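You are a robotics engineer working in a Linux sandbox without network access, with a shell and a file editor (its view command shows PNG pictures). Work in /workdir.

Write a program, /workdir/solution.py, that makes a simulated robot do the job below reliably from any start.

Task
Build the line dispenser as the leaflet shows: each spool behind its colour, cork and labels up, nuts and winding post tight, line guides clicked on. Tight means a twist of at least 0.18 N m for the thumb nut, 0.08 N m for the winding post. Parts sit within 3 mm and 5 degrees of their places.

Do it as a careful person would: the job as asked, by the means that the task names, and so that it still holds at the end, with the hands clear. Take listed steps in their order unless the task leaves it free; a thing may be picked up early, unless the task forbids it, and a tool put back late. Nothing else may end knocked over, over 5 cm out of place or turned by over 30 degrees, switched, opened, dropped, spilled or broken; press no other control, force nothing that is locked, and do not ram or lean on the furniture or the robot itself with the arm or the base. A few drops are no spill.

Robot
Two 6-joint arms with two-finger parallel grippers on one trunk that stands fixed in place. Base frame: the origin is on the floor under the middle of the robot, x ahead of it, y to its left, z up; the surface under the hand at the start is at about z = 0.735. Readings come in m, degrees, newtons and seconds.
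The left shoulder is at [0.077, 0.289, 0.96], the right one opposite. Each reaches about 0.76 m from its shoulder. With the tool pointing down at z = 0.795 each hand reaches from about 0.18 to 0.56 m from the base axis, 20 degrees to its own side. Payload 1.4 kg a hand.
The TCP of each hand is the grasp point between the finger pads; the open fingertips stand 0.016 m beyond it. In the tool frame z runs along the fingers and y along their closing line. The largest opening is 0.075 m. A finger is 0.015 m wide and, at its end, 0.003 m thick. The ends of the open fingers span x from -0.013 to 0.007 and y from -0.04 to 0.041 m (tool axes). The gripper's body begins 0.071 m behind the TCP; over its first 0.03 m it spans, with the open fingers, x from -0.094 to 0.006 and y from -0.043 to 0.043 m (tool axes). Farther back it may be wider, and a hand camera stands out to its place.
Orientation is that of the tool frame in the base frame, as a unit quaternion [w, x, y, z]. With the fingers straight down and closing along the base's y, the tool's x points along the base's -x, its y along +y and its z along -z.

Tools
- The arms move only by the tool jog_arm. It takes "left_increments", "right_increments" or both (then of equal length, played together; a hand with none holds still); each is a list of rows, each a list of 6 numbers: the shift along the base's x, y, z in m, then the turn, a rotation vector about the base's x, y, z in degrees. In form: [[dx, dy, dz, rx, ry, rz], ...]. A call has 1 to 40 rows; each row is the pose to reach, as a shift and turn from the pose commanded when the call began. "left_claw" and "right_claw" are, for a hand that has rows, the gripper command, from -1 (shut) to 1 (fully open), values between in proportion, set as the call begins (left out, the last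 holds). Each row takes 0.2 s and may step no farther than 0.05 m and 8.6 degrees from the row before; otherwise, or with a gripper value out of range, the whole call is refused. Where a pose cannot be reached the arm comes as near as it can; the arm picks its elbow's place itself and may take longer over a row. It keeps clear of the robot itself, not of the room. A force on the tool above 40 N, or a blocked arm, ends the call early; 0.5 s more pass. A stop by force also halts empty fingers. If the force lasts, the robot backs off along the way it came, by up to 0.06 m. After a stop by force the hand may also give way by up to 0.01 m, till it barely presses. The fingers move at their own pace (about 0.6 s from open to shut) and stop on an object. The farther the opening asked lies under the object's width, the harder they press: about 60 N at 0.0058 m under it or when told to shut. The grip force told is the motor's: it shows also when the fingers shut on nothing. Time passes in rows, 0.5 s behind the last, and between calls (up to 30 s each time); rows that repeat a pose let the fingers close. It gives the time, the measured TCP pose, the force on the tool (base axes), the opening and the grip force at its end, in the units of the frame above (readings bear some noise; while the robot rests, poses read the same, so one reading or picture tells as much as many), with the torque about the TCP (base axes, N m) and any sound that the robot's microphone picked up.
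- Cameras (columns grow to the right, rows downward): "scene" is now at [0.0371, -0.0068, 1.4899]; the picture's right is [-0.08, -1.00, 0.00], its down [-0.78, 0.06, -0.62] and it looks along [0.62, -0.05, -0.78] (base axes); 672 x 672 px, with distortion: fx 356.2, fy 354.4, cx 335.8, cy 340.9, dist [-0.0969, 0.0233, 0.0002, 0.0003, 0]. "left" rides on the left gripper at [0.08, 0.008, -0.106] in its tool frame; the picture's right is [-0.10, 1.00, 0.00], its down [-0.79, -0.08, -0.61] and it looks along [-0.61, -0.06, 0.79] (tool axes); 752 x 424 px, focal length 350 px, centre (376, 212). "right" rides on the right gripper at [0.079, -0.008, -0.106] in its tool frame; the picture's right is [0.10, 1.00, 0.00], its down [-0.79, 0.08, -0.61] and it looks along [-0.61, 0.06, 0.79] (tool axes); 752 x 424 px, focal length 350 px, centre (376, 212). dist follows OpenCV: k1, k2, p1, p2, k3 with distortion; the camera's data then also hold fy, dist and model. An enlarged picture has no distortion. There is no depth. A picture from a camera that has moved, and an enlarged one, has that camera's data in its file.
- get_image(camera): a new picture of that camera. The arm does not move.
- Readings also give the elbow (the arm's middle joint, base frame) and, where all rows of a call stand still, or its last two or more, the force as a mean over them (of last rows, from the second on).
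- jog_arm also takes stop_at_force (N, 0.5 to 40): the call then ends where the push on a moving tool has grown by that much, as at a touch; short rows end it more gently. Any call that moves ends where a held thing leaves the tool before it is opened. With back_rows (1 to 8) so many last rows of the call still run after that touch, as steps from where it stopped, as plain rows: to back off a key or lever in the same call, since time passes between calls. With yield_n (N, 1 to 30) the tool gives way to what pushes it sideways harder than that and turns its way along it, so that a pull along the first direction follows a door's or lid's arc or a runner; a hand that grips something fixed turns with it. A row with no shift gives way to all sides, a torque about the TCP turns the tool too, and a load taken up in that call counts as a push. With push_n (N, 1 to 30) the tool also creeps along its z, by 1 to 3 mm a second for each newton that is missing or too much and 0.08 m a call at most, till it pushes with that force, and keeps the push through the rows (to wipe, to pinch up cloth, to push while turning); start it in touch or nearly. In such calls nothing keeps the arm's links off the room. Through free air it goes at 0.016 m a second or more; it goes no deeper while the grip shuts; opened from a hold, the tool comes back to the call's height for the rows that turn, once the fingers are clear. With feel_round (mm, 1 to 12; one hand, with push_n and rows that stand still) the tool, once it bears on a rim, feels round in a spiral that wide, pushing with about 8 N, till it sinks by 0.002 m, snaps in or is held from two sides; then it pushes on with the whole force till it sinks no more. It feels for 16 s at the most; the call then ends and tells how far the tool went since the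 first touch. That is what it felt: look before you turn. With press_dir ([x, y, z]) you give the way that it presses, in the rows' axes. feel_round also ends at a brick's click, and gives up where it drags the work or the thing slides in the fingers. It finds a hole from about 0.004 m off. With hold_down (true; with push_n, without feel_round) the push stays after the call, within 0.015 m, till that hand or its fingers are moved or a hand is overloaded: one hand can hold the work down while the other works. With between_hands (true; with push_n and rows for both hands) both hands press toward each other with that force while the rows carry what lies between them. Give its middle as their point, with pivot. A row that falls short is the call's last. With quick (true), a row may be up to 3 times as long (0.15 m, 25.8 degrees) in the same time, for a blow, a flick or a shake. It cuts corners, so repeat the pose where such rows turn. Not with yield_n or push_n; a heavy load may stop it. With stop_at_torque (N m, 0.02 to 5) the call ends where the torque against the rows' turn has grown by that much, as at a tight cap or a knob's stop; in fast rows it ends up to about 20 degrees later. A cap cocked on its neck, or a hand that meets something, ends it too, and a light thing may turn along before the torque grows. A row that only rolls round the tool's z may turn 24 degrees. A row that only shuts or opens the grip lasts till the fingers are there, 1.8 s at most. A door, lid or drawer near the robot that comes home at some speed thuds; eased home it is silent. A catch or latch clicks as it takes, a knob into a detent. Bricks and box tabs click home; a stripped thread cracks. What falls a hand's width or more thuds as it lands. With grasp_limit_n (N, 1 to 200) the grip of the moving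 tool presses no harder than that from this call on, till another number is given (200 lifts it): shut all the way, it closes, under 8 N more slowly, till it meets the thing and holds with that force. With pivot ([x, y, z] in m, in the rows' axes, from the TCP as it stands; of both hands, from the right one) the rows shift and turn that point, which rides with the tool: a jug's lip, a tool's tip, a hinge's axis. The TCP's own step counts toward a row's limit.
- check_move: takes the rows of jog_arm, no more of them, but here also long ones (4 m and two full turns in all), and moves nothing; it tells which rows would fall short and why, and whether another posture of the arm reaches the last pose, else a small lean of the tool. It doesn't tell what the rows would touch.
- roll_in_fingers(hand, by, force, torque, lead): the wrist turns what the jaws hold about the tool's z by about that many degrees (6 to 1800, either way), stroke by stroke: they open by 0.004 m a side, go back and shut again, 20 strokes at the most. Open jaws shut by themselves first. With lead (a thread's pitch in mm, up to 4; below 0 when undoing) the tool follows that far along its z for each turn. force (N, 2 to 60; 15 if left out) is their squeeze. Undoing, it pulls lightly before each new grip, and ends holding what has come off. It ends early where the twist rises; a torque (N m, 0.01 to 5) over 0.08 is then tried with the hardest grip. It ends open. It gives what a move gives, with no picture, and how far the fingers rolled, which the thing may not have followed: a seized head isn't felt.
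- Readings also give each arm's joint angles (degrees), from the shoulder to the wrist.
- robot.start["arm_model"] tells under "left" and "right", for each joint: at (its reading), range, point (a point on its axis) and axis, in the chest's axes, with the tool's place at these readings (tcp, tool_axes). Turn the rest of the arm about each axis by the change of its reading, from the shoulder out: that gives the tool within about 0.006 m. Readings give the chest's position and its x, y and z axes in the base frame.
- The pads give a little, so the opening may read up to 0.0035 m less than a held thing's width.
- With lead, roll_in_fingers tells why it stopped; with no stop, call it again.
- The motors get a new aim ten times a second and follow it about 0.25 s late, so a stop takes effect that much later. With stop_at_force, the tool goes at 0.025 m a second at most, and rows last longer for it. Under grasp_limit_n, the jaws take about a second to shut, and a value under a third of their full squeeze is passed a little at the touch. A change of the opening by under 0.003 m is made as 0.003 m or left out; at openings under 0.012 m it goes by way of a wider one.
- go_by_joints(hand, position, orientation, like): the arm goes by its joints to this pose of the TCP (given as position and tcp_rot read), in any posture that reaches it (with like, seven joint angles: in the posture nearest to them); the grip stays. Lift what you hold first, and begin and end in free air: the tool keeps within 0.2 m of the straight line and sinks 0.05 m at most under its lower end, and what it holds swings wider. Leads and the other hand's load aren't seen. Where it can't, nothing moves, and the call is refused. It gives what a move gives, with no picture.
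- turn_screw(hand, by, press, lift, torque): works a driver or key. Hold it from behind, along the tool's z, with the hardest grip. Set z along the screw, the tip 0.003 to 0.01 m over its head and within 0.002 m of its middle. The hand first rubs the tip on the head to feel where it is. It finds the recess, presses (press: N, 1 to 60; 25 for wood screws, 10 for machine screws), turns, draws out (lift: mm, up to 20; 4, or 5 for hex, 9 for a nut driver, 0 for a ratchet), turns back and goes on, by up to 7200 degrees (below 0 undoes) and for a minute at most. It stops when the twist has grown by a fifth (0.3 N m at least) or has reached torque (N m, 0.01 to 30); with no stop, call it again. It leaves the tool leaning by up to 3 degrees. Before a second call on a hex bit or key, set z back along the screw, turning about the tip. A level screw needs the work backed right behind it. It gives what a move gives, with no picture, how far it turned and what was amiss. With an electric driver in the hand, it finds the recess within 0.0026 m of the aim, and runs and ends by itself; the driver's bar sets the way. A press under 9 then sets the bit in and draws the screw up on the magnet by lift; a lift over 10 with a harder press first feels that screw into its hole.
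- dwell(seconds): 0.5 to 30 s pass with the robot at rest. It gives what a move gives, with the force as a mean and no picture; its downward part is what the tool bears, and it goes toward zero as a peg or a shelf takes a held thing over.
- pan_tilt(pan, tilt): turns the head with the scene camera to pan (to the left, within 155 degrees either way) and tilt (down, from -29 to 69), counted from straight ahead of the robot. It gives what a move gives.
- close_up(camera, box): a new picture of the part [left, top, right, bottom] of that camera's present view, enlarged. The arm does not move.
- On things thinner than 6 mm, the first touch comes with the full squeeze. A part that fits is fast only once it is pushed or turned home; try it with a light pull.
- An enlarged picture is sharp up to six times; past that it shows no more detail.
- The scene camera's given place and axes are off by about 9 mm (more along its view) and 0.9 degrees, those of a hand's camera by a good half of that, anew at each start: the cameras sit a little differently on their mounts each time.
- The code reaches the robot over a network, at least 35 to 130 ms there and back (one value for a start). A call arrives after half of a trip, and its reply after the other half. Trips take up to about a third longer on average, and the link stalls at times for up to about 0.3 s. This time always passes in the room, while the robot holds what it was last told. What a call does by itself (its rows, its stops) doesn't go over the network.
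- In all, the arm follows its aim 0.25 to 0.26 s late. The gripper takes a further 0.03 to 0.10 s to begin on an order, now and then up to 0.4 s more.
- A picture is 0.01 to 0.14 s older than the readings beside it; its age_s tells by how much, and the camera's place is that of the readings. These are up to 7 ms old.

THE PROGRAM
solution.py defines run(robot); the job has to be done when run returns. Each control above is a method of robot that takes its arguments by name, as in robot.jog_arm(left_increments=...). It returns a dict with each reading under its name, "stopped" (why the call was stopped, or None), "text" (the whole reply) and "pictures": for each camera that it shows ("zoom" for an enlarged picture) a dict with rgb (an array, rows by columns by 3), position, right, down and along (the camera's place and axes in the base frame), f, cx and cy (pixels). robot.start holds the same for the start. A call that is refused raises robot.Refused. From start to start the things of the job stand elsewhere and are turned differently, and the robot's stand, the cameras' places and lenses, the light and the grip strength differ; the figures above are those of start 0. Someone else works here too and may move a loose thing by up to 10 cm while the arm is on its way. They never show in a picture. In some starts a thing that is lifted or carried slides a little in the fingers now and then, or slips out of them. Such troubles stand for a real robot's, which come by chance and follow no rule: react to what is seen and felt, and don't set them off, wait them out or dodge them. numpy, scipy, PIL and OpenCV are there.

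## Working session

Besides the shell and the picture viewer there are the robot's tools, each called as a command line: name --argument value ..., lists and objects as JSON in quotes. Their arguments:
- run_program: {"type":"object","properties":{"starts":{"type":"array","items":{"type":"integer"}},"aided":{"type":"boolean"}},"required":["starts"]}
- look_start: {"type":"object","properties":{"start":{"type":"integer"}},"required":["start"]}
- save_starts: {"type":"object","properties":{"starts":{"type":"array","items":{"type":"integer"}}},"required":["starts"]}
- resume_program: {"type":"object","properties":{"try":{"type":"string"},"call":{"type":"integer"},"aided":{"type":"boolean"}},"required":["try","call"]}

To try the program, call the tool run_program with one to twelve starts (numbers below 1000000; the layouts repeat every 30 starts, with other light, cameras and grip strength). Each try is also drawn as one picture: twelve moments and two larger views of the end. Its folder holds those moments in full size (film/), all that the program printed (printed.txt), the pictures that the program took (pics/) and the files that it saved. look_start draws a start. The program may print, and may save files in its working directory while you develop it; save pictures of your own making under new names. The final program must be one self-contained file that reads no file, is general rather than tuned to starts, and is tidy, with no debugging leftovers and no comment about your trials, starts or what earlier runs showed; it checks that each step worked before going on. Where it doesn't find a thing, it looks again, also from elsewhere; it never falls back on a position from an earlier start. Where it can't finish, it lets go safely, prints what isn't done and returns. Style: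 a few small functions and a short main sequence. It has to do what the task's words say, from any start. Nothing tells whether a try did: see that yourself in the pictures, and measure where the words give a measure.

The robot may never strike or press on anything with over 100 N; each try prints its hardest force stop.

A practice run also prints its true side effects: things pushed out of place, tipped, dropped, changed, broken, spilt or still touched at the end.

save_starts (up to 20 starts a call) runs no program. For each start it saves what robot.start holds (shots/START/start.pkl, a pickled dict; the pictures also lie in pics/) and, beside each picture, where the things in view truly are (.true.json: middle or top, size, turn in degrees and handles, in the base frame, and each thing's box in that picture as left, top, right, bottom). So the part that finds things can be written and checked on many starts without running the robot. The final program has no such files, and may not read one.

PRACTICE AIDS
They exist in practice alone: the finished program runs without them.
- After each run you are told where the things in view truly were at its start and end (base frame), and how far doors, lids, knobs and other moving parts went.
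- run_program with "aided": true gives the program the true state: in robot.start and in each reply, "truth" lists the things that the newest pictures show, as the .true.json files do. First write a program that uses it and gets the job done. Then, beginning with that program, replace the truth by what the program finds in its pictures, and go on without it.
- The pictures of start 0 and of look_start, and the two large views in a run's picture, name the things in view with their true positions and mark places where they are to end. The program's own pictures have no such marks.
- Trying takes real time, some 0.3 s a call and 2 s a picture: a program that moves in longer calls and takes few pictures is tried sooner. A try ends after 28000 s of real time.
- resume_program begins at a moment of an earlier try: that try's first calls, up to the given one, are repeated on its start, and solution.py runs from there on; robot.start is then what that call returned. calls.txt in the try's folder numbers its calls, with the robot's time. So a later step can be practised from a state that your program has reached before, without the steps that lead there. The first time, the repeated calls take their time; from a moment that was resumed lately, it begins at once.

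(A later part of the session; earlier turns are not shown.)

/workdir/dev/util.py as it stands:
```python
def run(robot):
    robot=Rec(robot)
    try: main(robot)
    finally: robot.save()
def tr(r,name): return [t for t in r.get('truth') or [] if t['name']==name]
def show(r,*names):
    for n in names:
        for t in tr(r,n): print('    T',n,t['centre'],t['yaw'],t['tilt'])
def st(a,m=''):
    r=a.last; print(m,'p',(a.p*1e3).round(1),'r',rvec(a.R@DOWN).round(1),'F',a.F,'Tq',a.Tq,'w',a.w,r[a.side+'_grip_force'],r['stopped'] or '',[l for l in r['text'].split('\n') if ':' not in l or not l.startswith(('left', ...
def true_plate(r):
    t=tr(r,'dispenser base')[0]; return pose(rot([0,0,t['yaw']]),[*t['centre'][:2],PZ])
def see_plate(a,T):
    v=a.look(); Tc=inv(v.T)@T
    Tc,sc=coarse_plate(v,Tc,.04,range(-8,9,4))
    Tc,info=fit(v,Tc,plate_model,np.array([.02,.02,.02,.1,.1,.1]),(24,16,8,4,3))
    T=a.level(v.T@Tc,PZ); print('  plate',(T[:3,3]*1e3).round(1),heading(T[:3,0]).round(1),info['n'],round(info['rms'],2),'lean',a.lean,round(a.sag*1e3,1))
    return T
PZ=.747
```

```bash
cd /workdir/dev; ls -la; cat mk.sh; cat arm.py
```

```text
total 1288
drwxr-xr-x 2 agent agent   4096 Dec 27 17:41 .
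drwxr-xr-x 8 agent agent   4096 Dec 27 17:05 ..
-rw-r--r-- 1 agent agent   5787 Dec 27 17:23 act.py
-rw-r--r-- 1 agent agent   7391 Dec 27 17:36 arm.py
-rw-r--r-- 1 agent agent   1132 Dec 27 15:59 ba1.py
-rw-r--r-- 1 agent agent   1942 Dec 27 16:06 ba2.py
-rw-r--r-- 1 agent agent   1591 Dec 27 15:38 base0.py
-rw-r--r-- 1 agent agent   4330 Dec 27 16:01 base1.py
-rw-r--r-- 1 agent agent   2190 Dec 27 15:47 c1.py
-rw-r--r-- 1 agent agent   1745 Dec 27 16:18 cal.py
-rw-r--r-- 1 agent agent   1614 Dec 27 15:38 e1.py
-rw-r--r-- 1 agent agent   1203 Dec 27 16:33 e10.py
-rw-r--r-- 1 agent agent    673 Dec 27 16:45 e11.py
-rw-r--r-- 1 agent agent    962 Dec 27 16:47 e12.py
-rw-r--r-- 1 agent agent    151 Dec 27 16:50 e13.py
-rw-r--r-- 1 agent agent   1390 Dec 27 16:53 e14.py
-rw-r--r-- 1 agent agent   1167 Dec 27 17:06 e15.py
-rw-r--r-- 1 agent agent   1622 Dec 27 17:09 e16.py
-rw-r--r-- 1 agent agent    580 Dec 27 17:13 e17.py
-rw-r--r-- 1 agent agent   1118 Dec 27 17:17 e18.py
-rw-r--r-- 1 agent agent    760 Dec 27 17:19 e19.py
-rw-r--r-- 1 agent agent   2662 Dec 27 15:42 e2.py
-rw-r--r-- 1 agent agent   1403 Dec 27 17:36 e20.py
-rw-r--r-- 1 agent agent    186 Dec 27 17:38 e21.py
-rw-r--r-- 1 agent agent    957 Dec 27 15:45 e3.py
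-rw-r--r-- 1 agent agent   2114 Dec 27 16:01 e4.py
-rw-r--r-- 1 agent agent   1226 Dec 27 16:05 e5.py
-rw-r--r-- 1 agent agent    752 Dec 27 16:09 e6.py
-rw-r--r-- 1 agent agent    875 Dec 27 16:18 e7.py
-rw-r--r-- 1 agent agent    932 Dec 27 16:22 e8.py
-rw-r--r-- 1 agent agent   1029 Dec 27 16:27 e9.py
-rw-r--r-- 1 agent agent    787 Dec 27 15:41 f1.py
-rw-r--r-- 1 agent agent   1444 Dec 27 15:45 f2.py
-rw-r--r-- 1 agent agent    821 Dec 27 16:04 f3.py
-rw-r--r-- 1 agent agent   1173 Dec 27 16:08 fm.py
-rw-r--r-- 1 agent agent   1158 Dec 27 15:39 g1.py
-rw-r--r-- 1 agent agent   2588 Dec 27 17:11 gcal.py
-rw-r--r-- 1 agent agent  63023 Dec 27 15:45 jd.pkl
-rw-r--r-- 1 agent agent   1088 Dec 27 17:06 k1.py
-rw-r--r-- 1 agent agent    413 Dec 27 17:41 k2.py
-rw-r--r-- 1 agent agent   1457 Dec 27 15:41 kin.py
-rw-r--r-- 1 agent agent    977 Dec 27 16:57 load.py
-rw-r--r-- 1 agent agent    210 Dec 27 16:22 mk.sh
-rw-r--r-- 1 agent agent    789 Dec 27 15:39 mont.py
-rw-r--r-- 1 agent agent   2262 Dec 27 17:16 pcal.py
-rw-r--r-- 1 agent agent 888086 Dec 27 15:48 plate.pkl
-rw-r--r-- 1 agent agent    858 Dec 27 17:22 r1.py
-rw-r--r-- 1 agent agent   1645 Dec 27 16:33 rec.py
-rw-r--r-- 1 agent agent   3454 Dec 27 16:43 rings.py
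-rw-r--r-- 1 agent agent   1264 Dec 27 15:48 t1.py
-rw-r--r-- 1 agent agent    486 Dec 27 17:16 t10.py
-rw-r--r-- 1 agent agent    921 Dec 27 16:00 t2.py
-rw-r--r-- 1 agent agent    926 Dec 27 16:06 t3.py
-rw-r--r-- 1 agent agent   1995 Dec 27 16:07 t4.py
-rw-r--r-- 1 agent agent    689 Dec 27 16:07 t5.py
-rw-r--r-- 1 agent agent    760 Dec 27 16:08 t6.py
-rw-r--r-- 1 agent agent    485 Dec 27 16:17 t7.py
-rw-r--r-- 1 agent agent   1309 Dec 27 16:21 t8.py
-rw-r--r-- 1 agent agent   1408 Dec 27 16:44 t9.py
-rw-r--r-- 1 agent agent   1006 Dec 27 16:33 util.py
-rw-r--r-- 1 agent agent    280 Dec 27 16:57 v.py
-rw-r--r-- 1 agent agent   5778 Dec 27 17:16 vis1.py
-rw-r--r-- 1 agent agent   2870 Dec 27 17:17 vis2.py
-rw-r--r-- 1 agent agent  96982 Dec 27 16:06 zz.pkl
cd /workdir/dev; cat arm.py vis1.py vis2.py cal.py rec.py util.py "$@" > ../solution.py
[ -n "$ST" ] && python -c "print('STATE=',open('$ST','rb').read())" >> ../solution.py
python -m py_compile ../solution.py
import numpy as np, cv2
from scipy.spatial.transform import Rotation as Rot
np.set_printoptions(precision=2, suppress=True, linewidth=170)
DOWN=np.diag([-1.,1,-1]); UP=np.array([0,0,1.]); TABLE=.735
def rot(v): return cv2.Rodrigues(np.radians(np.asarray(v,float)))[0]
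def rvec(R): return Rot.from_matrix(R).as_rotvec(degrees=True)
def quat(q): return Rot.from_quat([q[1],q[2],q[3],q[0]]).as_matrix()
def wrap(a,full=360): return (a+full/2)%full-full/2
def heading(v): return np.degrees(np.arctan2(v[1],v[0]))
def facing(yaw,tilt=0): return rot([0,0,yaw])@rot([0,-tilt,0])@DOWN
norm=np.linalg.norm
def pose(R,p):
    T=np.eye(4); T[:3,:3]=R; T[:3,3]=p; return T
inv=np.linalg.inv
def apply(T,P): return np.asarray(P)@T[:3,:3].T+T[:3,3]
class Chain:
    def __init__(s, start, side):
        m = start['arm_model'][side]
        use = [0, 1, 3, 4, 5, 6]
        s.at = np.array(m['at'])[use]
        s.lo, s.hi = np.array(m['range'])[use].T
        s.pt = np.array(m['point'])[use] + start['chest position']
        s.ax = np.array(m['axis'])[use]
        s.ax /= np.linalg.norm(s.ax, axis=1)[:, None]
        s.p0 = np.array(m['tcp']) + start['chest position']
        s.R0 = Rot.from_matrix(np.array(m['tool_axes']).T).as_matrix()
    def fk(s, q):
        R, t = np.eye(3), np.zeros(3)
        pts, axs = [], []
        for a, c, d in zip(s.ax, s.pt, q - s.at):
            pts.append(R @ c + t); axs.append(R @ a)
            Rj = cv2.Rodrigues(a * np.radians(d))[0]
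            t = R @ (c - Rj @ c) + t
            R = R @ Rj
        p = R @ s.p0 + t
        axs, pts = np.array(axs), np.array(pts)
        J = np.vstack([np.cross(axs, p - pts).T, axs.T])
        return p, R @ s.R0, J, pts, axs
    def ik(s, p, R, q):
        q = q.copy()
        for _ in range(40):
            pp, RR, J = s.fk(q)[:3]
            e = np.r_[p - pp, np.radians(rvec(R @ RR.T))]
            if np.abs(e).max() < 1e-6: break
            dq = np.degrees(np.linalg.solve(J.T @ J + 1e-6 * np.eye(6), J.T @ e))
            q += dq / max(1, np.abs(dq).max() / 15)
        return q
PLAY=np.array([0.33,1.35,0.8,0.6,0.68,0.55]); BACK=np.array([1.5,4.5,3.5,2.8,2.2,2.2])
class Arm:
    def __init__(s,robot,side,model=None):
        s.robot=robot; s.side=side; s.ch=Chain(model or robot.start,side); s.sg=1 if side=='left' else -1
        s.sh=s.ch.pt[0]*[1,1,0]
        s.lean=np.zeros(3); s.sag=0.; s.lag=PLAY.copy(); s.fix=np.eye(4); s.take(robot.start); s.resync()
    def resync(s): s.pc,s.Rc=s.pr.copy(),s.Rr.copy()
    def take(s,r):
        s.last=r
        s.pr=np.array(r[s.side+'_position']); s.Rr=quat(r[s.side+'_tcp_rot'])
        s.q=s.ch.ik(s.pr,s.Rr,np.delete(r[s.side+'_joint angles'],2))
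        s.F=np.array(r[s.side+'_wrist_force']); s.Tq=np.array(r[s.side+'_wrist_torque']); s.w=r[s.side+'_width']
        return r
    def play(s,poses,opening=None,**kw):
        for i in range(0,len(poses),40):
            part=poses[i:i+40]
            kw[s.side+'_increments']=[[*map(float,p-s.pc),*map(float,rvec(R@s.Rc.T))] for p,R in part]
            if opening is not None: kw[s.side+'_claw']=float(np.clip(opening/.0375-1,-1,1))
            r=s.take(s.robot.jog_arm(**kw)); s.pc,s.Rc=part[-1]; r['cmd']=(s.side,s.pc,s.Rc); s.robot.log[-1][2]['cmd']=r['cmd']
            if r['stopped'] or 'out of reach' in r['text'] or 'push_n' in kw:
                print('RESYNC',r['stopped'],[l for l in r['text'].split('\n') if 'out of reach' in l])
                s.resync(); break
        return r
    def az(s,p): return heading(p-s.sh)
    def line(s,p0,R0,p1,R1,step=.03):
        da=wrap(s.az(p1)-s.az(p0)); back=rot([0,0,-da])
        d=back@(p1-s.sh)+s.sh-p0; w=rvec(back@R1@R0.T)
        at=lambda t:(rot([0,0,da*t])@(p0+d*t-s.sh)+s.sh,rot([0,0,da*t])@rot(w*t)@R0)
        arc=np.radians(abs(da))*max(norm((p-s.sh)[:2]) for p in(p0,p1))
        n=int(np.ceil(max(np.hypot(norm(d),arc)/step,norm(w+[0,0,da])/7,(norm(w[:2])+abs(w[2]+da))/8,1)))
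        return [at(t) for t in np.arange(1,n+1)/n]
    def go(s,*goals,step=.03,hold=0,**kw):
        poses=[(s.pc,s.Rc)]
        for p,R in goals: poses+=s.line(*poses[-1],*s.raw(p,R),step)
        return s.play(poses[1:]+poses[-1:]*hold,**kw)
    def shift(s,d,w=(0,0,0),step=.03,hold=0,**kw):
        d=np.asarray(d,float); w=np.asarray(w,float)
        n=int(max(1,np.ceil(norm(d)/step),np.ceil(norm(w)/7)))
        return s.play([(s.pc+d*t,rot(w*t)@s.Rc) for t in np.minimum(1,np.arange(1,n+1+hold)/n)],**kw)
    def settle(s,p,R,**kw):
        p,R=s.raw(p,R)
        q=s.ch.ik(p,R,s.q); way=np.sign(s.ch.ik(p-.01*UP,R,q)-q); way[[0,4,5]]=1
        aim=q+way*s.lag
        poses=[s.ch.fk(aim-way*BACK*t)[:2] for t in(1,1,.72,.5,.34,.22,.12,.05,0,0)]
        lead=s.line(s.pc,s.Rc,*poses[0],.025)[:-1]
        r=s.play(lead+poses,**kw)
        if not r['stopped']: s.lag+=.5*(np.clip(way*(aim-s.q),0,2.5*PLAY)-s.lag)
        return r
    def rise(s,dz,step=.012,**kw):
        q=s.q; way=np.sign(s.ch.ik(s.pr+.01*UP,s.Rr,q)-q)*[0,1,1,1,0,0]; poses=[]
        for z in np.linspace(0,dz,int(dz/step)+2):
            q=s.ch.ik(s.pr+z*UP,s.Rr,q); poses.append(s.ch.fk(q+way*PLAY)[:2])
        return s.play(s.line(s.pc,s.Rc,*poses[0])+poses[1:],**kw)
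    def reaches(s,p,R,m=3):
        p,R=s.raw(p,R); az=s.az(p)
        q=s.ch.ik(p,R,np.array([-az,40,80,50,90,0.]))
        return norm(s.ch.fk(q)[0]-p)<1e-3 and np.all(q>s.ch.lo+m) and np.all(q<s.ch.hi-m) and q[2]>25
    def least_tilt(s,p,yaw=None):
        for t in range(0,56,2):
            R=facing(s.az(p) if yaw is None else yaw,t)
            if s.reaches(p,R) and s.reaches(p+.04*UP,R): return R
    def grip(s,opening,**kw): return s.play([(s.pc,s.Rc)],opening=opening,**kw)
    def tip(s,p): return rot(rot([0,0,s.az(p)])@s.lean)
    def raw(s,p,R):
        Rr=s.tip(p).T@R
        return p-s.sag*UP-(R-Rr)[:,0]*.044,Rr
    @property
    def p(s): return s.pr+s.sag*UP+(s.R-s.Rr)[:,0]*.044
    @property
    def R(s): return s.tip(s.pr)@s.Rr
    @property
    def H(s): return pose(s.R,s.p)
    def level(s,T,z):
        held=inv(s.H)@T
        s.lean=s.lean+rot([0,0,-s.az(s.p)])@np.degrees(np.cross(T[:3,2],UP))
        s.sag+=z-(s.H@held)[2,3]
        return s.H@held
    def look(s,box=None):
        r=s.robot.close_up(camera=s.side,box=[int(b) for b in box]) if box is not None else s.robot.get_image(camera=s.side)
        s.seen=r
        v=View(r['pictures']['zoom' if box is not None else s.side]); v.H=s.H
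        v.T=s.H@s.fix@inv(pose(s.Rr,s.pr))@v.T
        return v
    def park(s,**kw):
        p=np.array([.2,.54*s.sg,.95]); return s.go((p,facing(s.az(p))),**kw)

    def press(s,p,R,f,rows=3,**kw):
        p,R=s.raw(p,R); q=s.ch.ik(p,R,s.q); tau=s.ch.fk(q)[2][:3].T@(-f*UP)
        way=np.sign(s.ch.ik(p-.01*UP,R,q)-q); way[[0,4,5]]=1
        aim=q+np.degrees(tau/STIFF)+way*s.lag; q0=s.ch.ik(s.pc,s.Rc,s.q)
        return s.play([s.ch.fk(q0+(aim-q0)*min(1,t))[:2] for t in np.arange(1,rows+2)/rows],**kw)
    def glide(s,d,push=(0,0,0),step=.008,**kw):
        d=np.asarray(d,float); q=s.q; poses=[]
        for t in np.linspace(0,1,int(norm(d)/step)+2):
            p=s.pr+d*t; q=s.ch.ik(p,s.Rr,q); J=s.ch.fk(q)[2]
            way=np.tanh(np.linalg.solve(J,np.r_[unit(d),0,0,0])*2)
            poses.append(s.ch.fk(q+way*PLAY+np.degrees(J[:3].T@push/STIFF))[:2])
        return s.play(s.line(s.pc,s.Rc,*poses[0],.012)+poses[1:],**kw)
STIFF=np.array([80,80,80,10,10,10.])
```

```bash
cd /workdir/dev; cat vis1.py; cat vis2.py
```

```text
def unit(v):
    v=np.asarray(v,float); return v/norm(v,axis=-1,keepdims=True)
def opponent(rgb):
    L=np.log(rgb+10)
    return np.stack([L.mean(-1),L[...,0]-L[...,1],L[...,1]-L[...,2]],-1)
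class View:
    def __init__(s,pic):
        s.rgb=pic['rgb'].astype(np.float32)
        s.T=pose(Rot.from_matrix(np.array([pic['right'],pic['down'],pic['along']]).T).as_matrix(),pic['position'])
        s.f=pic['f']; s.c=np.array([pic['cx'],pic['cy']])-0.5
        s.h,s.w=s.rgb.shape[:2]
        o=opponent(cv2.GaussianBlur(s.rgb,(0,0),1.0))
        t=o[::4,::4].reshape(-1,3)
        t=t[(t[:,0]>4.2)&(abs(t[:,1]+.16)<.13)&(abs(t[:,2]+.16)<.13)]
        s.table=np.median(t,0) if len(t)>50 else np.array([5.1,-.12,-.13])
        s.o=o-s.table.astype(np.float32)
    def px(s,X):
        return X[...,:2]/np.maximum(X[...,2:],1e-3)*s.f+s.c
    def sample(s,img,uv):
        uv=uv.astype(np.float32)
        return cv2.remap(img,uv[...,0],uv[...,1],cv2.INTER_LINEAR,borderMode=cv2.BORDER_CONSTANT,borderValue=(np.nan,)*3)
def classes(o):
    l,a,b=np.moveaxis(o,-1,0)
    with np.errstate(invalid='ignore'):
        return dict(table=(a+b<.13)&(a+b>-.25)&(l>-.9),pale=(a+b>.17)&(a<.26)&(b<.35)&(l>-.6),blue=a+b<-.3,yellow=(b>.62)&(a>.1),red=(a>.29)&(b<.62))
SLOT=np.array([-.092,-.012,.068]); LAB=(.028,-.0497,-.03685); PT=.010; RHO=.0023
def rect_edges(x0,x1,y0,y1,z,step,gap):
    P,N=[],[]
    for a,b,n in (((x0,y0),(x1,y0),(0,-1)),((x1,y0),(x1,y1),(1,0)),((x1,y1),(x0,y1),(0,1)),((x0,y1),(x0,y0),(-1,0))):
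        a,b=np.array(a),np.array(b); L=norm(b-a)
        for t in np.linspace(gap/L,1-gap/L,max(3,int(L/step))):
            P.append([*(a+(b-a)*t),z]); N.append([*n,0])
    return np.array(P),np.array(N,float)
def plate_model(eye):
    P,N=rect_edges(-.14,.14,-.065,.065,0,.005,.005)
    far=np.sum((eye-P)*N,1)<-.15*eye[2]; P,N=P[far],N[far]
    Tn=np.cross([0,0,1],N); P=P-RHO*(N+[0,0,1]); out=unit(np.cross(Tn,eye-P))
    out=[(P+RHO*out,Tn,out,(.25,.13,.16),(.4,.06,.08))]
    for x,d,sd in zip(SLOT,((-.5,-.35,-.5),(-.3,.1,.8),(-.75,.25,.18)),((.2,.15,.18),(.2,.06,.3),(.25,.11,.14))):
        P,N=rect_edges(x-LAB[0],x+LAB[0],LAB[1],LAB[2],0,.003,.002)
        out.append((P,np.cross([0,0,1],N),N,d,sd))
    return out
def find_edges(v,T,group,reach,gap=2,win=3):
    P,Tn,N,want,spread=group
    X=apply(T,P); uv=v.px(X)
    t=unit(v.px(X+1e-4*Tn@T[:3,:3].T)-uv); n=np.c_[t[:,1],-t[:,0]]
    n*=np.sign(np.sum(n*(v.px(X+1e-4*N@T[:3,:3].T)-uv),1,keepdims=True)+1e-12)
    pad=gap+win; s=np.arange(-reach-pad,reach+pad+1)
    at=uv[:,None]+n[:,None]*s[None,:,None]
    prof=sum(v.sample(v.rgb,at+k*t[:,None]) for k in(-1,0,1))/3
    M=2*reach+1
    side=lambda k0:sum(prof[:,k0+k:k0+k+M] for k in range(win))/win
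    a,b=side(0+1),side(pad+gap)
    d=opponent(a)-opponent(b)
    miss=np.sum(((d-want)/spread)**2,-1)
    e=a-b; e2=np.sum(e*e,-1)+1e-6
    g=[np.sum((prof[:,pad+k-1:pad+k-1+M]-prof[:,pad+k+1:pad+k+1+M])*e,-1)/np.sqrt(e2) for k in(-1,0,1)]
    with np.errstate(invalid='ignore'):
        good=(miss<7)&(g[1]>=g[0])&(g[1]>=g[2])&(g[1]>.25*np.sqrt(e2))&(X[:,2:]>.02)
    score=np.where(good,np.sqrt(np.abs(g[1]))*np.exp(-miss/8-.5*(s[pad:-pad]/(reach+1))**2),0)
    k=score.argmax(1); i=np.arange(len(k)); ok=score[i,k]>0
    g0,g1,g2=(x[i,k] for x in g)
    off=k-reach+.5*(g0-g2)/np.minimum(g0-2*g1+g2,-1e-6)
    return P[ok],(uv+n*off[:,None])[ok],n[ok],d[i,k][ok]
def nudge(T,x):
    return pose(T[:3,:3]@cv2.Rodrigues(x[3:])[0],T[:3,3]+T[:3,:3]@x[:3])
def fit(v,T,model,sigma,reaches,T0=None):
    T0=T.copy() if T0 is None else T0
    for reach in reaches:
        found=[find_edges(v,T,g,reach) for g in model(inv(T)[:3,3])]
        P,uv,n,_=(np.concatenate(x) for x in zip(*found))
        if len(P)<6: return T,dict(n=0,rms=9,found=found,cov=np.eye(6),r=np.zeros(len(P)))
        for c in np.geomspace(max(reach/2,.8),max(reach/8,.6),5):
            X=apply(T,P); r=np.sum((v.px(X)-uv)*n,1)
            g=np.c_[n,-np.sum(n*X[:,:2],1)/X[:,2]]*v.f/X[:,2:]@T[:3,:3]
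            J=np.c_[g,np.cross(P,g)]; w=1/(1+(r/c)**2)**2/c**2
            D=inv(T0)@T; x0=np.r_[D[:3,3],cv2.Rodrigues(D[:3,:3])[0].ravel()]
            H=J.T@(J*w[:,None])+np.diag(1/sigma**2)
            T=nudge(T,-np.linalg.solve(H,J.T@(w*r)+x0/sigma**2))
    inl=abs(r)<1.5
    return T,dict(n=int(inl.sum()),rms=float(np.sqrt(np.mean(r[inl]**2))) if inl.any() else 9,found=found,cov=inv(H),r=r)
def coarse_plate(v,T,span,turns,cell=.002):
    """T: plate in camera. search in plane"""
    gx=np.arange(-.16-span,.16+span,cell); gy=np.arange(-.085-span,.085+span,cell)
    x,y=np.meshgrid(np.arange(-.16,.16,cell),np.arange(-.085,.085,cell))
    ins=(abs(x)<.14)&(abs(y)<.065); lab=[(abs(x-c)<LAB[0])&(y>LAB[1])&(y<LAB[2]) for c in SLOT]
    tm=dict(table=np.where(ins,-1,.5),pale=np.where(ins,.3,-1)-1.*sum(lab),blue=4.*lab[0],yellow=4.*lab[1],red=4.*lab[2])
    best=(-1e9,T)
    G=np.stack([*np.meshgrid(gx,gy),np.zeros((len(gy),len(gx)))],-1)
    for a in turns:
        Ta=T@pose(rot([0,0,a]),[0,0,0])
        C=classes(v.sample(v.o,v.px(apply(Ta,G))))
        sc=sum(cv2.matchTemplate(C[k].astype(np.float32),tm[k].astype(np.float32),cv2.TM_CCORR) for k in tm)
        _,m,_,(i,j)=cv2.minMaxLoc(sc)
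        if m>best[0]: best=(m,Ta@pose(np.eye(3),[i*cell-span,j*cell-span,0]))
    return best[1],best[0]
def draw(v,T,model,info=None):
    im=v.rgb[:,:,::-1].astype(np.uint8).copy()
    for g in model(inv(T)[:3,3]):
        for u in v.px(apply(T,g[0])):
            if np.all(abs(u)<3000): cv2.circle(im,(int(u[0]*16),int(u[1]*16)),12,(0,0,255),-1,cv2.LINE_AA,4)
    if info:
        for u,r in zip(np.concatenate([f[1] for f in info['found']]),info['r']): cv2.circle(im,(int(u[0]*16),int(u[1]*16)),16,(0,255,0) if abs(r)<1.5 else (255,0,255),-1,cv2.LINE_AA,4)
    return im
RINGS=dict(disc=[(18.55,10,-1),(18.96,7.4,.35),(18.96,.35,.35),(5.33,10,-1)],
           spool=[(26.6,28,-1),(26.6,0,.35),(26.6,1.9,.75),(5.3,28,-1)],
           nut=[(13.95,15.4,-1),(13.45,16,.75),(13.95,5.4,.35),(5.15,16,-1)],
           post=[(4.01,61.9,-1),(5.52,59.84,-.2),(8.95,23.75,.3),(10.09,0,.35)])
SIDES=dict(post=[(6.25,5.52,40,59.8),(10.09,10.09,4,22)])
def round_edges(kind,eye):
    P,Tn=[],[]; toward=np.arctan2(eye[1],eye[0])
    for r,z,arc in RINGS[kind]:
        a=np.linspace(-1,1,48 if r>8 else 24,endpoint=False)*np.pi; a=a[np.cos(a)>=arc]+toward
        out=np.c_[np.cos(a),np.sin(a),0*a]; P.append((out*r+z*UP)*1e-3); Tn.append(np.cross(UP,out))
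    for r,r1,z0,z1 in SIDES.get(kind,()):
        for a in toward+np.array([-1,1])*np.arccos(min(1,r*1e-3/norm(eye[:2]))):
            z=np.linspace(z0,z1,14); P.append((np.outer(z,UP)+np.outer(np.linspace(r,r1,14),[np.cos(a),np.sin(a),0]))*1e-3); Tn.append(np.tile(UP,(len(z),1)))
    return np.vstack(P),np.vstack(Tn)
def box_edges(eye):
    r=.00113; hi=np.array([.00897,.007,.0223])-r; lo=np.r_[-hi[:2],r]; P,Tn=[],[]
    front=lambda k,s:eye[k]>hi[k] if s else eye[k]<lo[k]
    for k in range(3):
        i,j=(k+1)%3,(k+2)%3
        for a in(0,1):
            for b in(0,1):
                if front(i,a)!=front(j,b):
                    p=np.zeros((16,3)); p[:,k]=np.linspace(lo[k],hi[k],16); p[:,[i,j]]=(lo,hi)[a][i],(lo,hi)[b][j]
                    n=unit(np.cross(np.eye(3)[k],eye-p[0])); n*=np.sign(n@(p[0]-(lo+hi)/2))
                    P.append(p+r*n); Tn.append(np.tile(np.eye(3)[k],(16,1)))
    return np.vstack(P),np.vstack(Tn)
def part_model(kind):
    def model(eye):
        P,Tn=box_edges(eye) if kind=='guide' else round_edges(kind,eye)
        return [(P,Tn,unit(np.cross(Tn,eye-P)),0,1e3)]
    return model
def orient(v,blur):
    L=np.log(cv2.GaussianBlur(v.rgb,(0,0),1.0)+25)
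    gx,gy=(cv2.Sobel(L,-1,*d)/8 for d in((1,0),(0,1)))
    c,s,m=(gx*gx-gy*gy).mean(-1),(2*gx*gy).mean(-1),(gx*gx+gy*gy).mean(-1)
    return cv2.GaussianBlur(np.dstack([c,s])/(m+.012**2)[...,None],(0,0),blur)
def search(v,T,model,span,cell,turns=(0,),blur=1.):
    """T in camera. returns score map and poses"""
    O=orient(v,blur); g=np.arange(-span,span+1e-9,cell); G=np.stack(np.meshgrid(g,g,[0]),-1).reshape(-1,3)
    best=np.full(len(G),-1.); turn=np.zeros(len(G))
    for a in turns:
        Ta=T@pose(rot([0,0,a]),[0,0,0]); P,Tn=model(inv(Ta)[:3,3])[0][:2]
        X=apply(Ta,P); t=unit(v.px(X+1e-4*Tn@Ta[:3,:3].T)-v.px(X))
        want=np.c_[t[:,1]**2-t[:,0]**2,-2*t[:,0]*t[:,1]]
        uv=v.px((G@T[:3,:3].T)[:,None].astype(np.float32)+X[None].astype(np.float32))
        sc=np.einsum('gpk,pk->g',np.nan_to_num(v.sample(O,uv)),want)/len(P)
        turn[sc>best]=a; best=np.maximum(best,sc)
    k=best.argmax()
    return T@pose(rot([0,0,turn[k]]),G[k]),best[k],best.reshape(len(g),-1)
```

```bash
cd /workdir/dev; cat cal.py util.py act.py rec.py load.py mont.py
```

```text
TIP=np.array([.0065,.0015,.014])
def finger_tip(v,shade,C,side,width):
    x,y=np.meshgrid(np.arange(.034,-.022,-.0002),side*(width/2+np.arange(-.014,.024,.0002)),indexing='ij')
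    uv=v.px(apply(inv(C),np.stack([x,y,np.full_like(x,.016)],-1)))
    dark=(v.sample(shade,uv)<.66).astype(np.uint8)
    lab=cv2.connectedComponents(cv2.morphologyEx(dark,cv2.MORPH_OPEN,np.ones((5,5))))[1]
    if not lab.any(): return None
    m=lab==np.bincount(lab[lab>0]).argmax()
    top=np.nonzero(m.any(1))[0][0]
    if top==0 or top>len(m)-20 or m[top+4].sum()>28: return None
    return uv[top,int(round(np.nonzero(m[top+4])[0].mean()))]
def mount_error(views,widths):
    grey=[cv2.GaussianBlur(v.rgb.mean(-1),(0,0),.7) for v in views]
    behind=np.max([g/np.median(g[:140]) for g in grey],0)
    C=inv(views[0].H)@views[0].T; P,uv=[],[]
    for v,g,w in zip(views,grey,widths):
        shade=g/np.median(g[:140])/np.maximum(behind,.8)
        for side in(-1,1):
            t=finger_tip(v,shade,C,side,w)
            if t is not None: P.append((TIP+[0,w/2,0])*[1,side,1]); uv.append(t)
    if len(P)<5: return None,9
    fix=lambda x:C@pose(rot(x[3:]),x[:3]*1e-3)@inv(C)
    miss=lambda x:np.r_[(v.px(apply(inv(fix(x)@C),P))-uv).ravel()/.4,x/[5,5,7,.6,.8,.8]]
    x=least_squares(miss,np.zeros(6),loss='soft_l1').x
    print('  cal',x,len(P),(miss(x)[:-6]*.4).round(1))
    return fix(x),np.sort(np.abs(miss(x)[:-6]).reshape(-1,2).max(1))[4]*.4
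from scipy.optimize import least_squares

def calibrate(a):
    for y in(.27,.2,.36):
        a.go(([.27,y*a.sg,.87],facing(0,-18)),hold=1); V,W=[],[]
        for w in(.075,.05,.025):
            a.grip(w); V.append(a.look()); W.append(a.w)
        fix,err=mount_error(V,W)
        if err<1: a.fix=fix; return
def run(robot):
    robot=Rec(robot)
    try: main(robot)
    finally: robot.save()
def tr(r,name): return [t for t in r.get('truth') or [] if t['name']==name]
def show(r,*names):
    for n in names:
        for t in tr(r,n): print('    T',n,t['centre'],t['yaw'],t['tilt'])
def st(a,m=''):
    r=a.last; print(m,'p',(a.p*1e3).round(1),'r',rvec(a.R@DOWN).round(1),'F',a.F,'Tq',a.Tq,'w',a.w,r[a.side+'_grip_force'],r['stopped'] or '',[l for l in r['text'].split('\n') if ':' not in l or not l.startswith(('left','right','time','chest','head'))])
def true_plate(r):
    t=tr(r,'dispenser base')[0]; return pose(rot([0,0,t['yaw']]),[*t['centre'][:2],PZ])
def see_plate(a,T):
    v=a.look(); Tc=inv(v.T)@T
    Tc,sc=coarse_plate(v,Tc,.04,range(-8,9,4))
    Tc,info=fit(v,Tc,plate_model,np.array([.02,.02,.02,.1,.1,.1]),(24,16,8,4,3))
    T=a.level(v.T@Tc,PZ); print('  plate',(T[:3,3]*1e3).round(1),heading(T[:3,0]).round(1),info['n'],round(info['rms'],2),'lean',a.lean,round(a.sag*1e3,1))
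    return T
PZ=.747
NAME=dict(disc='brake disc',spool='suture spool',nut='thumb nut',guide='line guide',post='winding post')
TALL=dict(disc=.010,spool=.028,nut=.016,guide=.033,post=.062); WIDE=dict(disc=.037,spool=.052,nut=.027,guide=.018,post=.02)
HOLD=dict(disc=.0185,spool=.0175,nut=.021,guide=.026,post=.050)
def true_parts(r,kind): return [pose(rot([0,0,t['yaw']]),[*t['centre'][:2],t['foot_top_z'][0]]) for t in tr(r,NAME[kind])]
def zoom_on(a,p,half):
    c=a.look_cache; X=apply(inv(a.H@c[0]),p); u=X[:2]/X[2]*c[1]+c[2]; h=max(36,half/X[2]*c[1])
    u=np.clip(u,h,[752-h,424-h])
    return a.look([u[0]-h,u[1]-h,u[0]+h,u[1]+h])
def full(a):
    v=a.look(); a.look_cache=(inv(a.H)@v.T,v.f,v.c); return v
def see_part(a,kind,T,span=.02,v=None,sigma=(.003,.003,.004,.03,.03,.1)):
    v=v or full(a); m=part_model(kind); k=v.f/350; v.k=k
    Tc,sc=max((search(v,inv(v.T)@T@pose(np.eye(3),[0,0,dz]),m,span,.001,range(-30,31,6) if kind=='guide' else (0,),blur=k)[:2] for dz in((-.016,-.008,0,.008,.016,.024) if span>.03 else (-.008,0,.008) if span>.01 else (0,))),key=lambda x:x[1])
    Tc,info=fit(v,Tc,m,np.array(sigma),[int(x*k**.7) for x in(4,3,2)])
    print('  ',kind,'score',round(sc,2),info['n'],round(info['rms'],2),end=' ')
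    return v.T@Tc
def stand(a,kind,T,span):
    T=a.level(see_part(a,kind,T,span),T[2,3]); print((T[:3,3]*1e3).round(1),'lean',a.lean,round(a.sag*1e3,1)); return T
def pick(a,kind,T,R,force=20):
    a.robot.tag=kind; top=T[2,3]+TALL[kind]
    a.go((np.r_[T[:2,3],max(top+.05,.85)],R),opening=min(.075,WIDE[kind]+.028))
    a.go((np.r_[T[:2,3],top+.045],R)); T=stand(a,kind,T,.025)
    for i in range(4):
        if kind=='guide': R=facing(heading(R[:3,1])-90+wrap(heading(T[:3,1])-heading(R[:3,1]),180))
        a.settle(np.r_[T[:2,3],top+.02],R); T=stand(a,kind,T,.006); e=(a.p-T[:3,3])[:2]; print('   off',e*1e3,rvec(a.R@R.T))
        if norm(e)<.002 and norm(rvec(a.R@R.T))<1.5: break
    zoom_on(a,T[:3,3]+TALL[kind]/2*UP,.04)
    for i in range(3):
        d=T[2,3]+HOLD[kind]-a.p[2]
        if d>-.0012: break
        a.shift([0,0,d],step=.008,hold=1)
    st(a,'down'); T=see_part(a,kind,T,.004); print((T[:3,3]-a.p)*1e3)
    zoom_on(a,T[:3,3]+TALL[kind]/2*UP,.035)
    a.grip(0,grasp_limit_n=force); st(a,'shut'); G=inv(a.H)@T
    a.rise(.03); G=inv(a.H)@see_part(a,kind,a.H@G,.004); print('in hand',G[:3,3]*1e3,G[:3,2]); st(a,'up'); show(a.seen,NAME[kind])
    zoom_on(a,apply(a.H@G,TALL[kind]/2*UP),.025)
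    return G
def align(a,kind,G,T,spot,z,yaw=None,tol=.0008):
    a.robot.tag='m'+kind
    def goal(dz):
        now=heading((a.H@G)[:3,0])+turn
        if yaw is not None: now+=wrap(heading(T[:3,0])-now,180)
        Hg=pose(rot([0,0,now]),apply(T,[*spot,z+dz]))@inv(G); return Hg[:3,3],Hg[:3,:3]
    turn=wrap(a.az(apply(T,[*spot,0]))-heading(a.R[:,1])+90); p,R=goal(.02); p[2]=max(p[2],.86)
    a.go((np.r_[a.p[:2],p[2]],a.R),(p,R)); turn=0; T=see_plate(a,T); full(a)
    G=inv(a.H)@see_part(a,kind,a.H@G,.004,zoom_on(a,apply(a.H@G,TALL[kind]/2*UP),.035)); print(G[:3,3]*1e3,G[:3,2])
    for i in range(8):
        a.settle(*goal(.006)); v=full(a)
        Tc,info=fit(v,inv(v.T)@T,plate_model,np.array([.01,.01,.01,.05,.05,.05]),(16,8,4,3))
        T=a.level(v.T@Tc,PZ)
        rel=inv(T)@a.H@G; e=rel[:3,3]-[*spot,z]; print('plate',info['n'],round(info['rms'],2),'e',e*1e3,np.degrees(rel[:2,2]),heading(rel[:3,0]).round(1),a.lean)
        if norm(e[:2])<tol and norm(rel[:2,2])<.03: break
    zoom_on(a,apply(T,[*spot,z]),.04); show(a.seen,NAME[kind],'dispenser base')
    return G,T,e[2]
def haul(a,S,T,to):
    p=apply(T,S+[0,0,.11]); Rg=a.least_tilt(p); a.go((p,Rg),opening=.03); T=see_plate(a,T)
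    for z in(.085,):
        a.settle(apply(T,S+[0,0,z]),Rg); T=see_plate(a,T)
    for i in range(3):
        d=PZ+.026-a.p[2]
        if d<-.002: a.shift([0,0,d],step=.015,hold=1)
    a.grip(0,grasp_limit_n=30); st(a,'shut'); p0,R0=a.pr,a.Rr; q=a.q
    for i in range(30):
        d=np.r_[to-a.pr[:2],0]
        if norm(d)<.006: break
        p=a.pr+d*min(1,.02/norm(d)); p[2]=p0[2]; R=rot([0,0,a.az(p)-a.az(p0)])@R0
        lag=a.ch.ik(a.pc,a.Rc,a.q)-a.q
        qn=a.ch.ik(p,R,a.q); qn=qn+lag
        a.play(a.line(a.pc,a.Rc,*a.ch.fk(qn)[:2],.02))
        if i%2==0: a.look(); print(i,(a.p*1e3).round(),rvec(a.Rr@R.T).round(),a.F,lag.round(1),[(t['centre'][:2],t['yaw']) for t in tr(a.seen,'dispenser base')])
    a.play(a.line(a.pc,a.Rc,a.pr,a.Rr,.02)); st(a,'relax'); a.grip(.03); a.rise(.08); st(a)

def yaw_of(r,name,near): 
    t=[t for t in tr(r,name) if norm(np.array(t['centre'][:2])-near[:2])<.02]; return (t[0]['centre'],t[0]['yaw'],t[0]['tilt']) if t else None
def strokes(a,kind,n,tq,force=25,pitch=.00125):
    c=a.p.copy(); z=a.p[2]+.003; az=a.az(c)
    for k in range(n):
        a.grip(.05 if kind=='post' else .07); a.rise(.012); p=np.r_[c[:2],z]
        a.go((p+.02*UP,facing(az)),(p+.02*UP,facing(az+90)))
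        for j in range(4):
            a.settle(p,facing(az+90)); e=a.p-p
            if norm(e)<.003: break
        a.grip(0,grasp_limit_n=force); q0=a.q.copy(); t0=a.Tq[2]
        ts=np.arange(1,25)/24
        a.play([(a.pc-UP*.002*min(1,3*t),rot(a.Rc[:,2]*190*t)@a.Rc) for t in ts],stop_at_torque=tq)
        a.look(); print(k,j,(e*1e3).round(1),'w',a.w,'roll',(a.q-q0)[5].round(),(a.p*1e3).round(1),a.F,t0,a.Tq,a.last['stopped'],yaw_of(a.seen,NAME[kind],c))
        z-=pitch/2
        if a.last['stopped'] or a.w<.005: print(a.last['text'][:200],a.last['text'][-200:]); break
def tour(a,T,spot,views,half=.03):
    c=apply(T,spot); a.robot.tag='tour'
    for yaw,h,back in views:
        R=facing(a.az(c)+yaw); p=c+h*UP+R[:,0]*back
        a.go((np.r_[a.p[:2],max(a.p[2],.84)],a.R),(np.r_[p[:2],max(p[2],.84)],R),(p,R),hold=1,opening=.075)
        T=see_plate(a,T); full(a); zoom_on(a,c,half)
    a.robot.tag=''; return T

# ---- development recorder ----
import pickle as _pk, time as _tm
class Rec:
    def __init__(s, robot, verbose=False):
        s.r=robot; s.start=robot.start; s.Refused=robot.Refused; s.log=[]; s.verbose=verbose; s.tag=''
        s.log.append(('start',{},s.strip(robot.start),''))
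    def strip(s,res):
        d={k:v for k,v in res.items() if k!='pictures'}
        d['pictures']={c:{k:v for k,v in p.items() if k!='rgb'} for c,p in (res.get('pictures') or {}).items()}
        return d
    def __getattr__(s,name):
        f=getattr(s.r,name)
        def g(**kw):
            try: res=f(**kw)
            except s.Refused as e:
                s.log.append((name,kw,{'refused':str(e)},s.tag)); raise
            s.log.append((name,kw,s.strip(res),s.tag))
            if s.verbose: print('##',len(s.log)-1,name,res['text'])
            return res
        return g
    def save(s):
        _pk.dump(s.log,open('log.pkl','wb'))
    def mark(s,name,arms,**things):
        n=len(s.log)-1+globals().get('CALL0',0); print('MARK',name,'call',n)
        _pk.dump(dict(model={k:MODEL[0][k] for k in('arm_model','chest position')},arms=[{k:getattr(a,k) for k in('pc','Rc','lean','sag','lag','fix')} for a in arms],things=things,call=n),open(f'mark_{name}.pkl','wb'))
MODEL=[]
def begin(robot):
    if 'STATE' in globals():
        S=_pk.loads(STATE); globals().setdefault('CALL0',S.get('call',0)); MODEL.append(S['model']); A=[Arm(robot,k,S['model']) for k in('left','right')]
        for a,d in zip(A,S['arms']): a.__dict__.update(d)
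        return A,S['things']
    MODEL.append(robot.start)
    return [Arm(robot,k) for k in('left','right')],None
import pickle,glob,cv2,os,numpy as np
def load(run):
    run=run if os.path.isdir(run) else glob.glob(f'/workdir/runs/{int(run):03d}_*')[0]
    log=pickle.load(open(run+'/log.pkl','rb'))
    fs=[f for f in sorted(glob.glob(run+'/pics/*.png'),key=lambda f:int(os.path.basename(f).split('_')[0])) if not os.path.basename(f).startswith('000_') and os.path.exists(f[:-4]+'.json')]
    fs=fs[-sum(len(r.get('pictures') or {}) for n,kw,r,t in log[1:]):]
    out=[];k=0;last=log[0][2]
    for i,(n,kw,r,tag) in enumerate(log):
        if 'left_position' in r: last=r
        if i and r.get('pictures'):
            for c,p in r['pictures'].items():
                if k>=len(fs): break
                assert fs[k].endswith(c+'.png'),(fs[k],c)
                out.append(dict(i=i,file=fs[k],pic=p,cam=kw.get('camera'),tag=tag,state=last,truth=r.get('truth'),kind=c)); k+=1
    return log,out
def pic(e):
    p=dict(e['pic']); p['rgb']=cv2.imread(e['file'])[:,:,::-1].copy(); return p
import sys,cv2,numpy as np
def mont(fs,cols=2,out='/workdir/pics/a.png',w=None):
    ims=[cv2.imread(f) if isinstance(f,str) else f for f in fs]
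    if w: ims=[cv2.resize(i,(w,int(round(i.shape[0]*w/i.shape[1]))),interpolation=cv2.INTER_AREA) for i in ims]
    for i,f in enumerate(fs):
        if isinstance(f,str): cv2.putText(ims[i],f.split('/')[-1][:-4],(4,16),0,0.55,(0,0,255),2)
    W=max(i.shape[1] for i in ims); rows=[]
    for k in range(0,len(ims),cols):
        row=ims[k:k+cols]; H=max(i.shape[0] for i in row)
        c=np.zeros((H,W*cols,3),np.uint8)
        for j,i in enumerate(row): c[:i.shape[0],j*W:j*W+i.shape[1]]=i
        rows.append(c)
    cv2.imwrite(out,np.vstack(rows))
if __name__=='__main__':
    mont(sys.argv[3:],int(sys.argv[1]),w=int(sys.argv[2]) or None)
```

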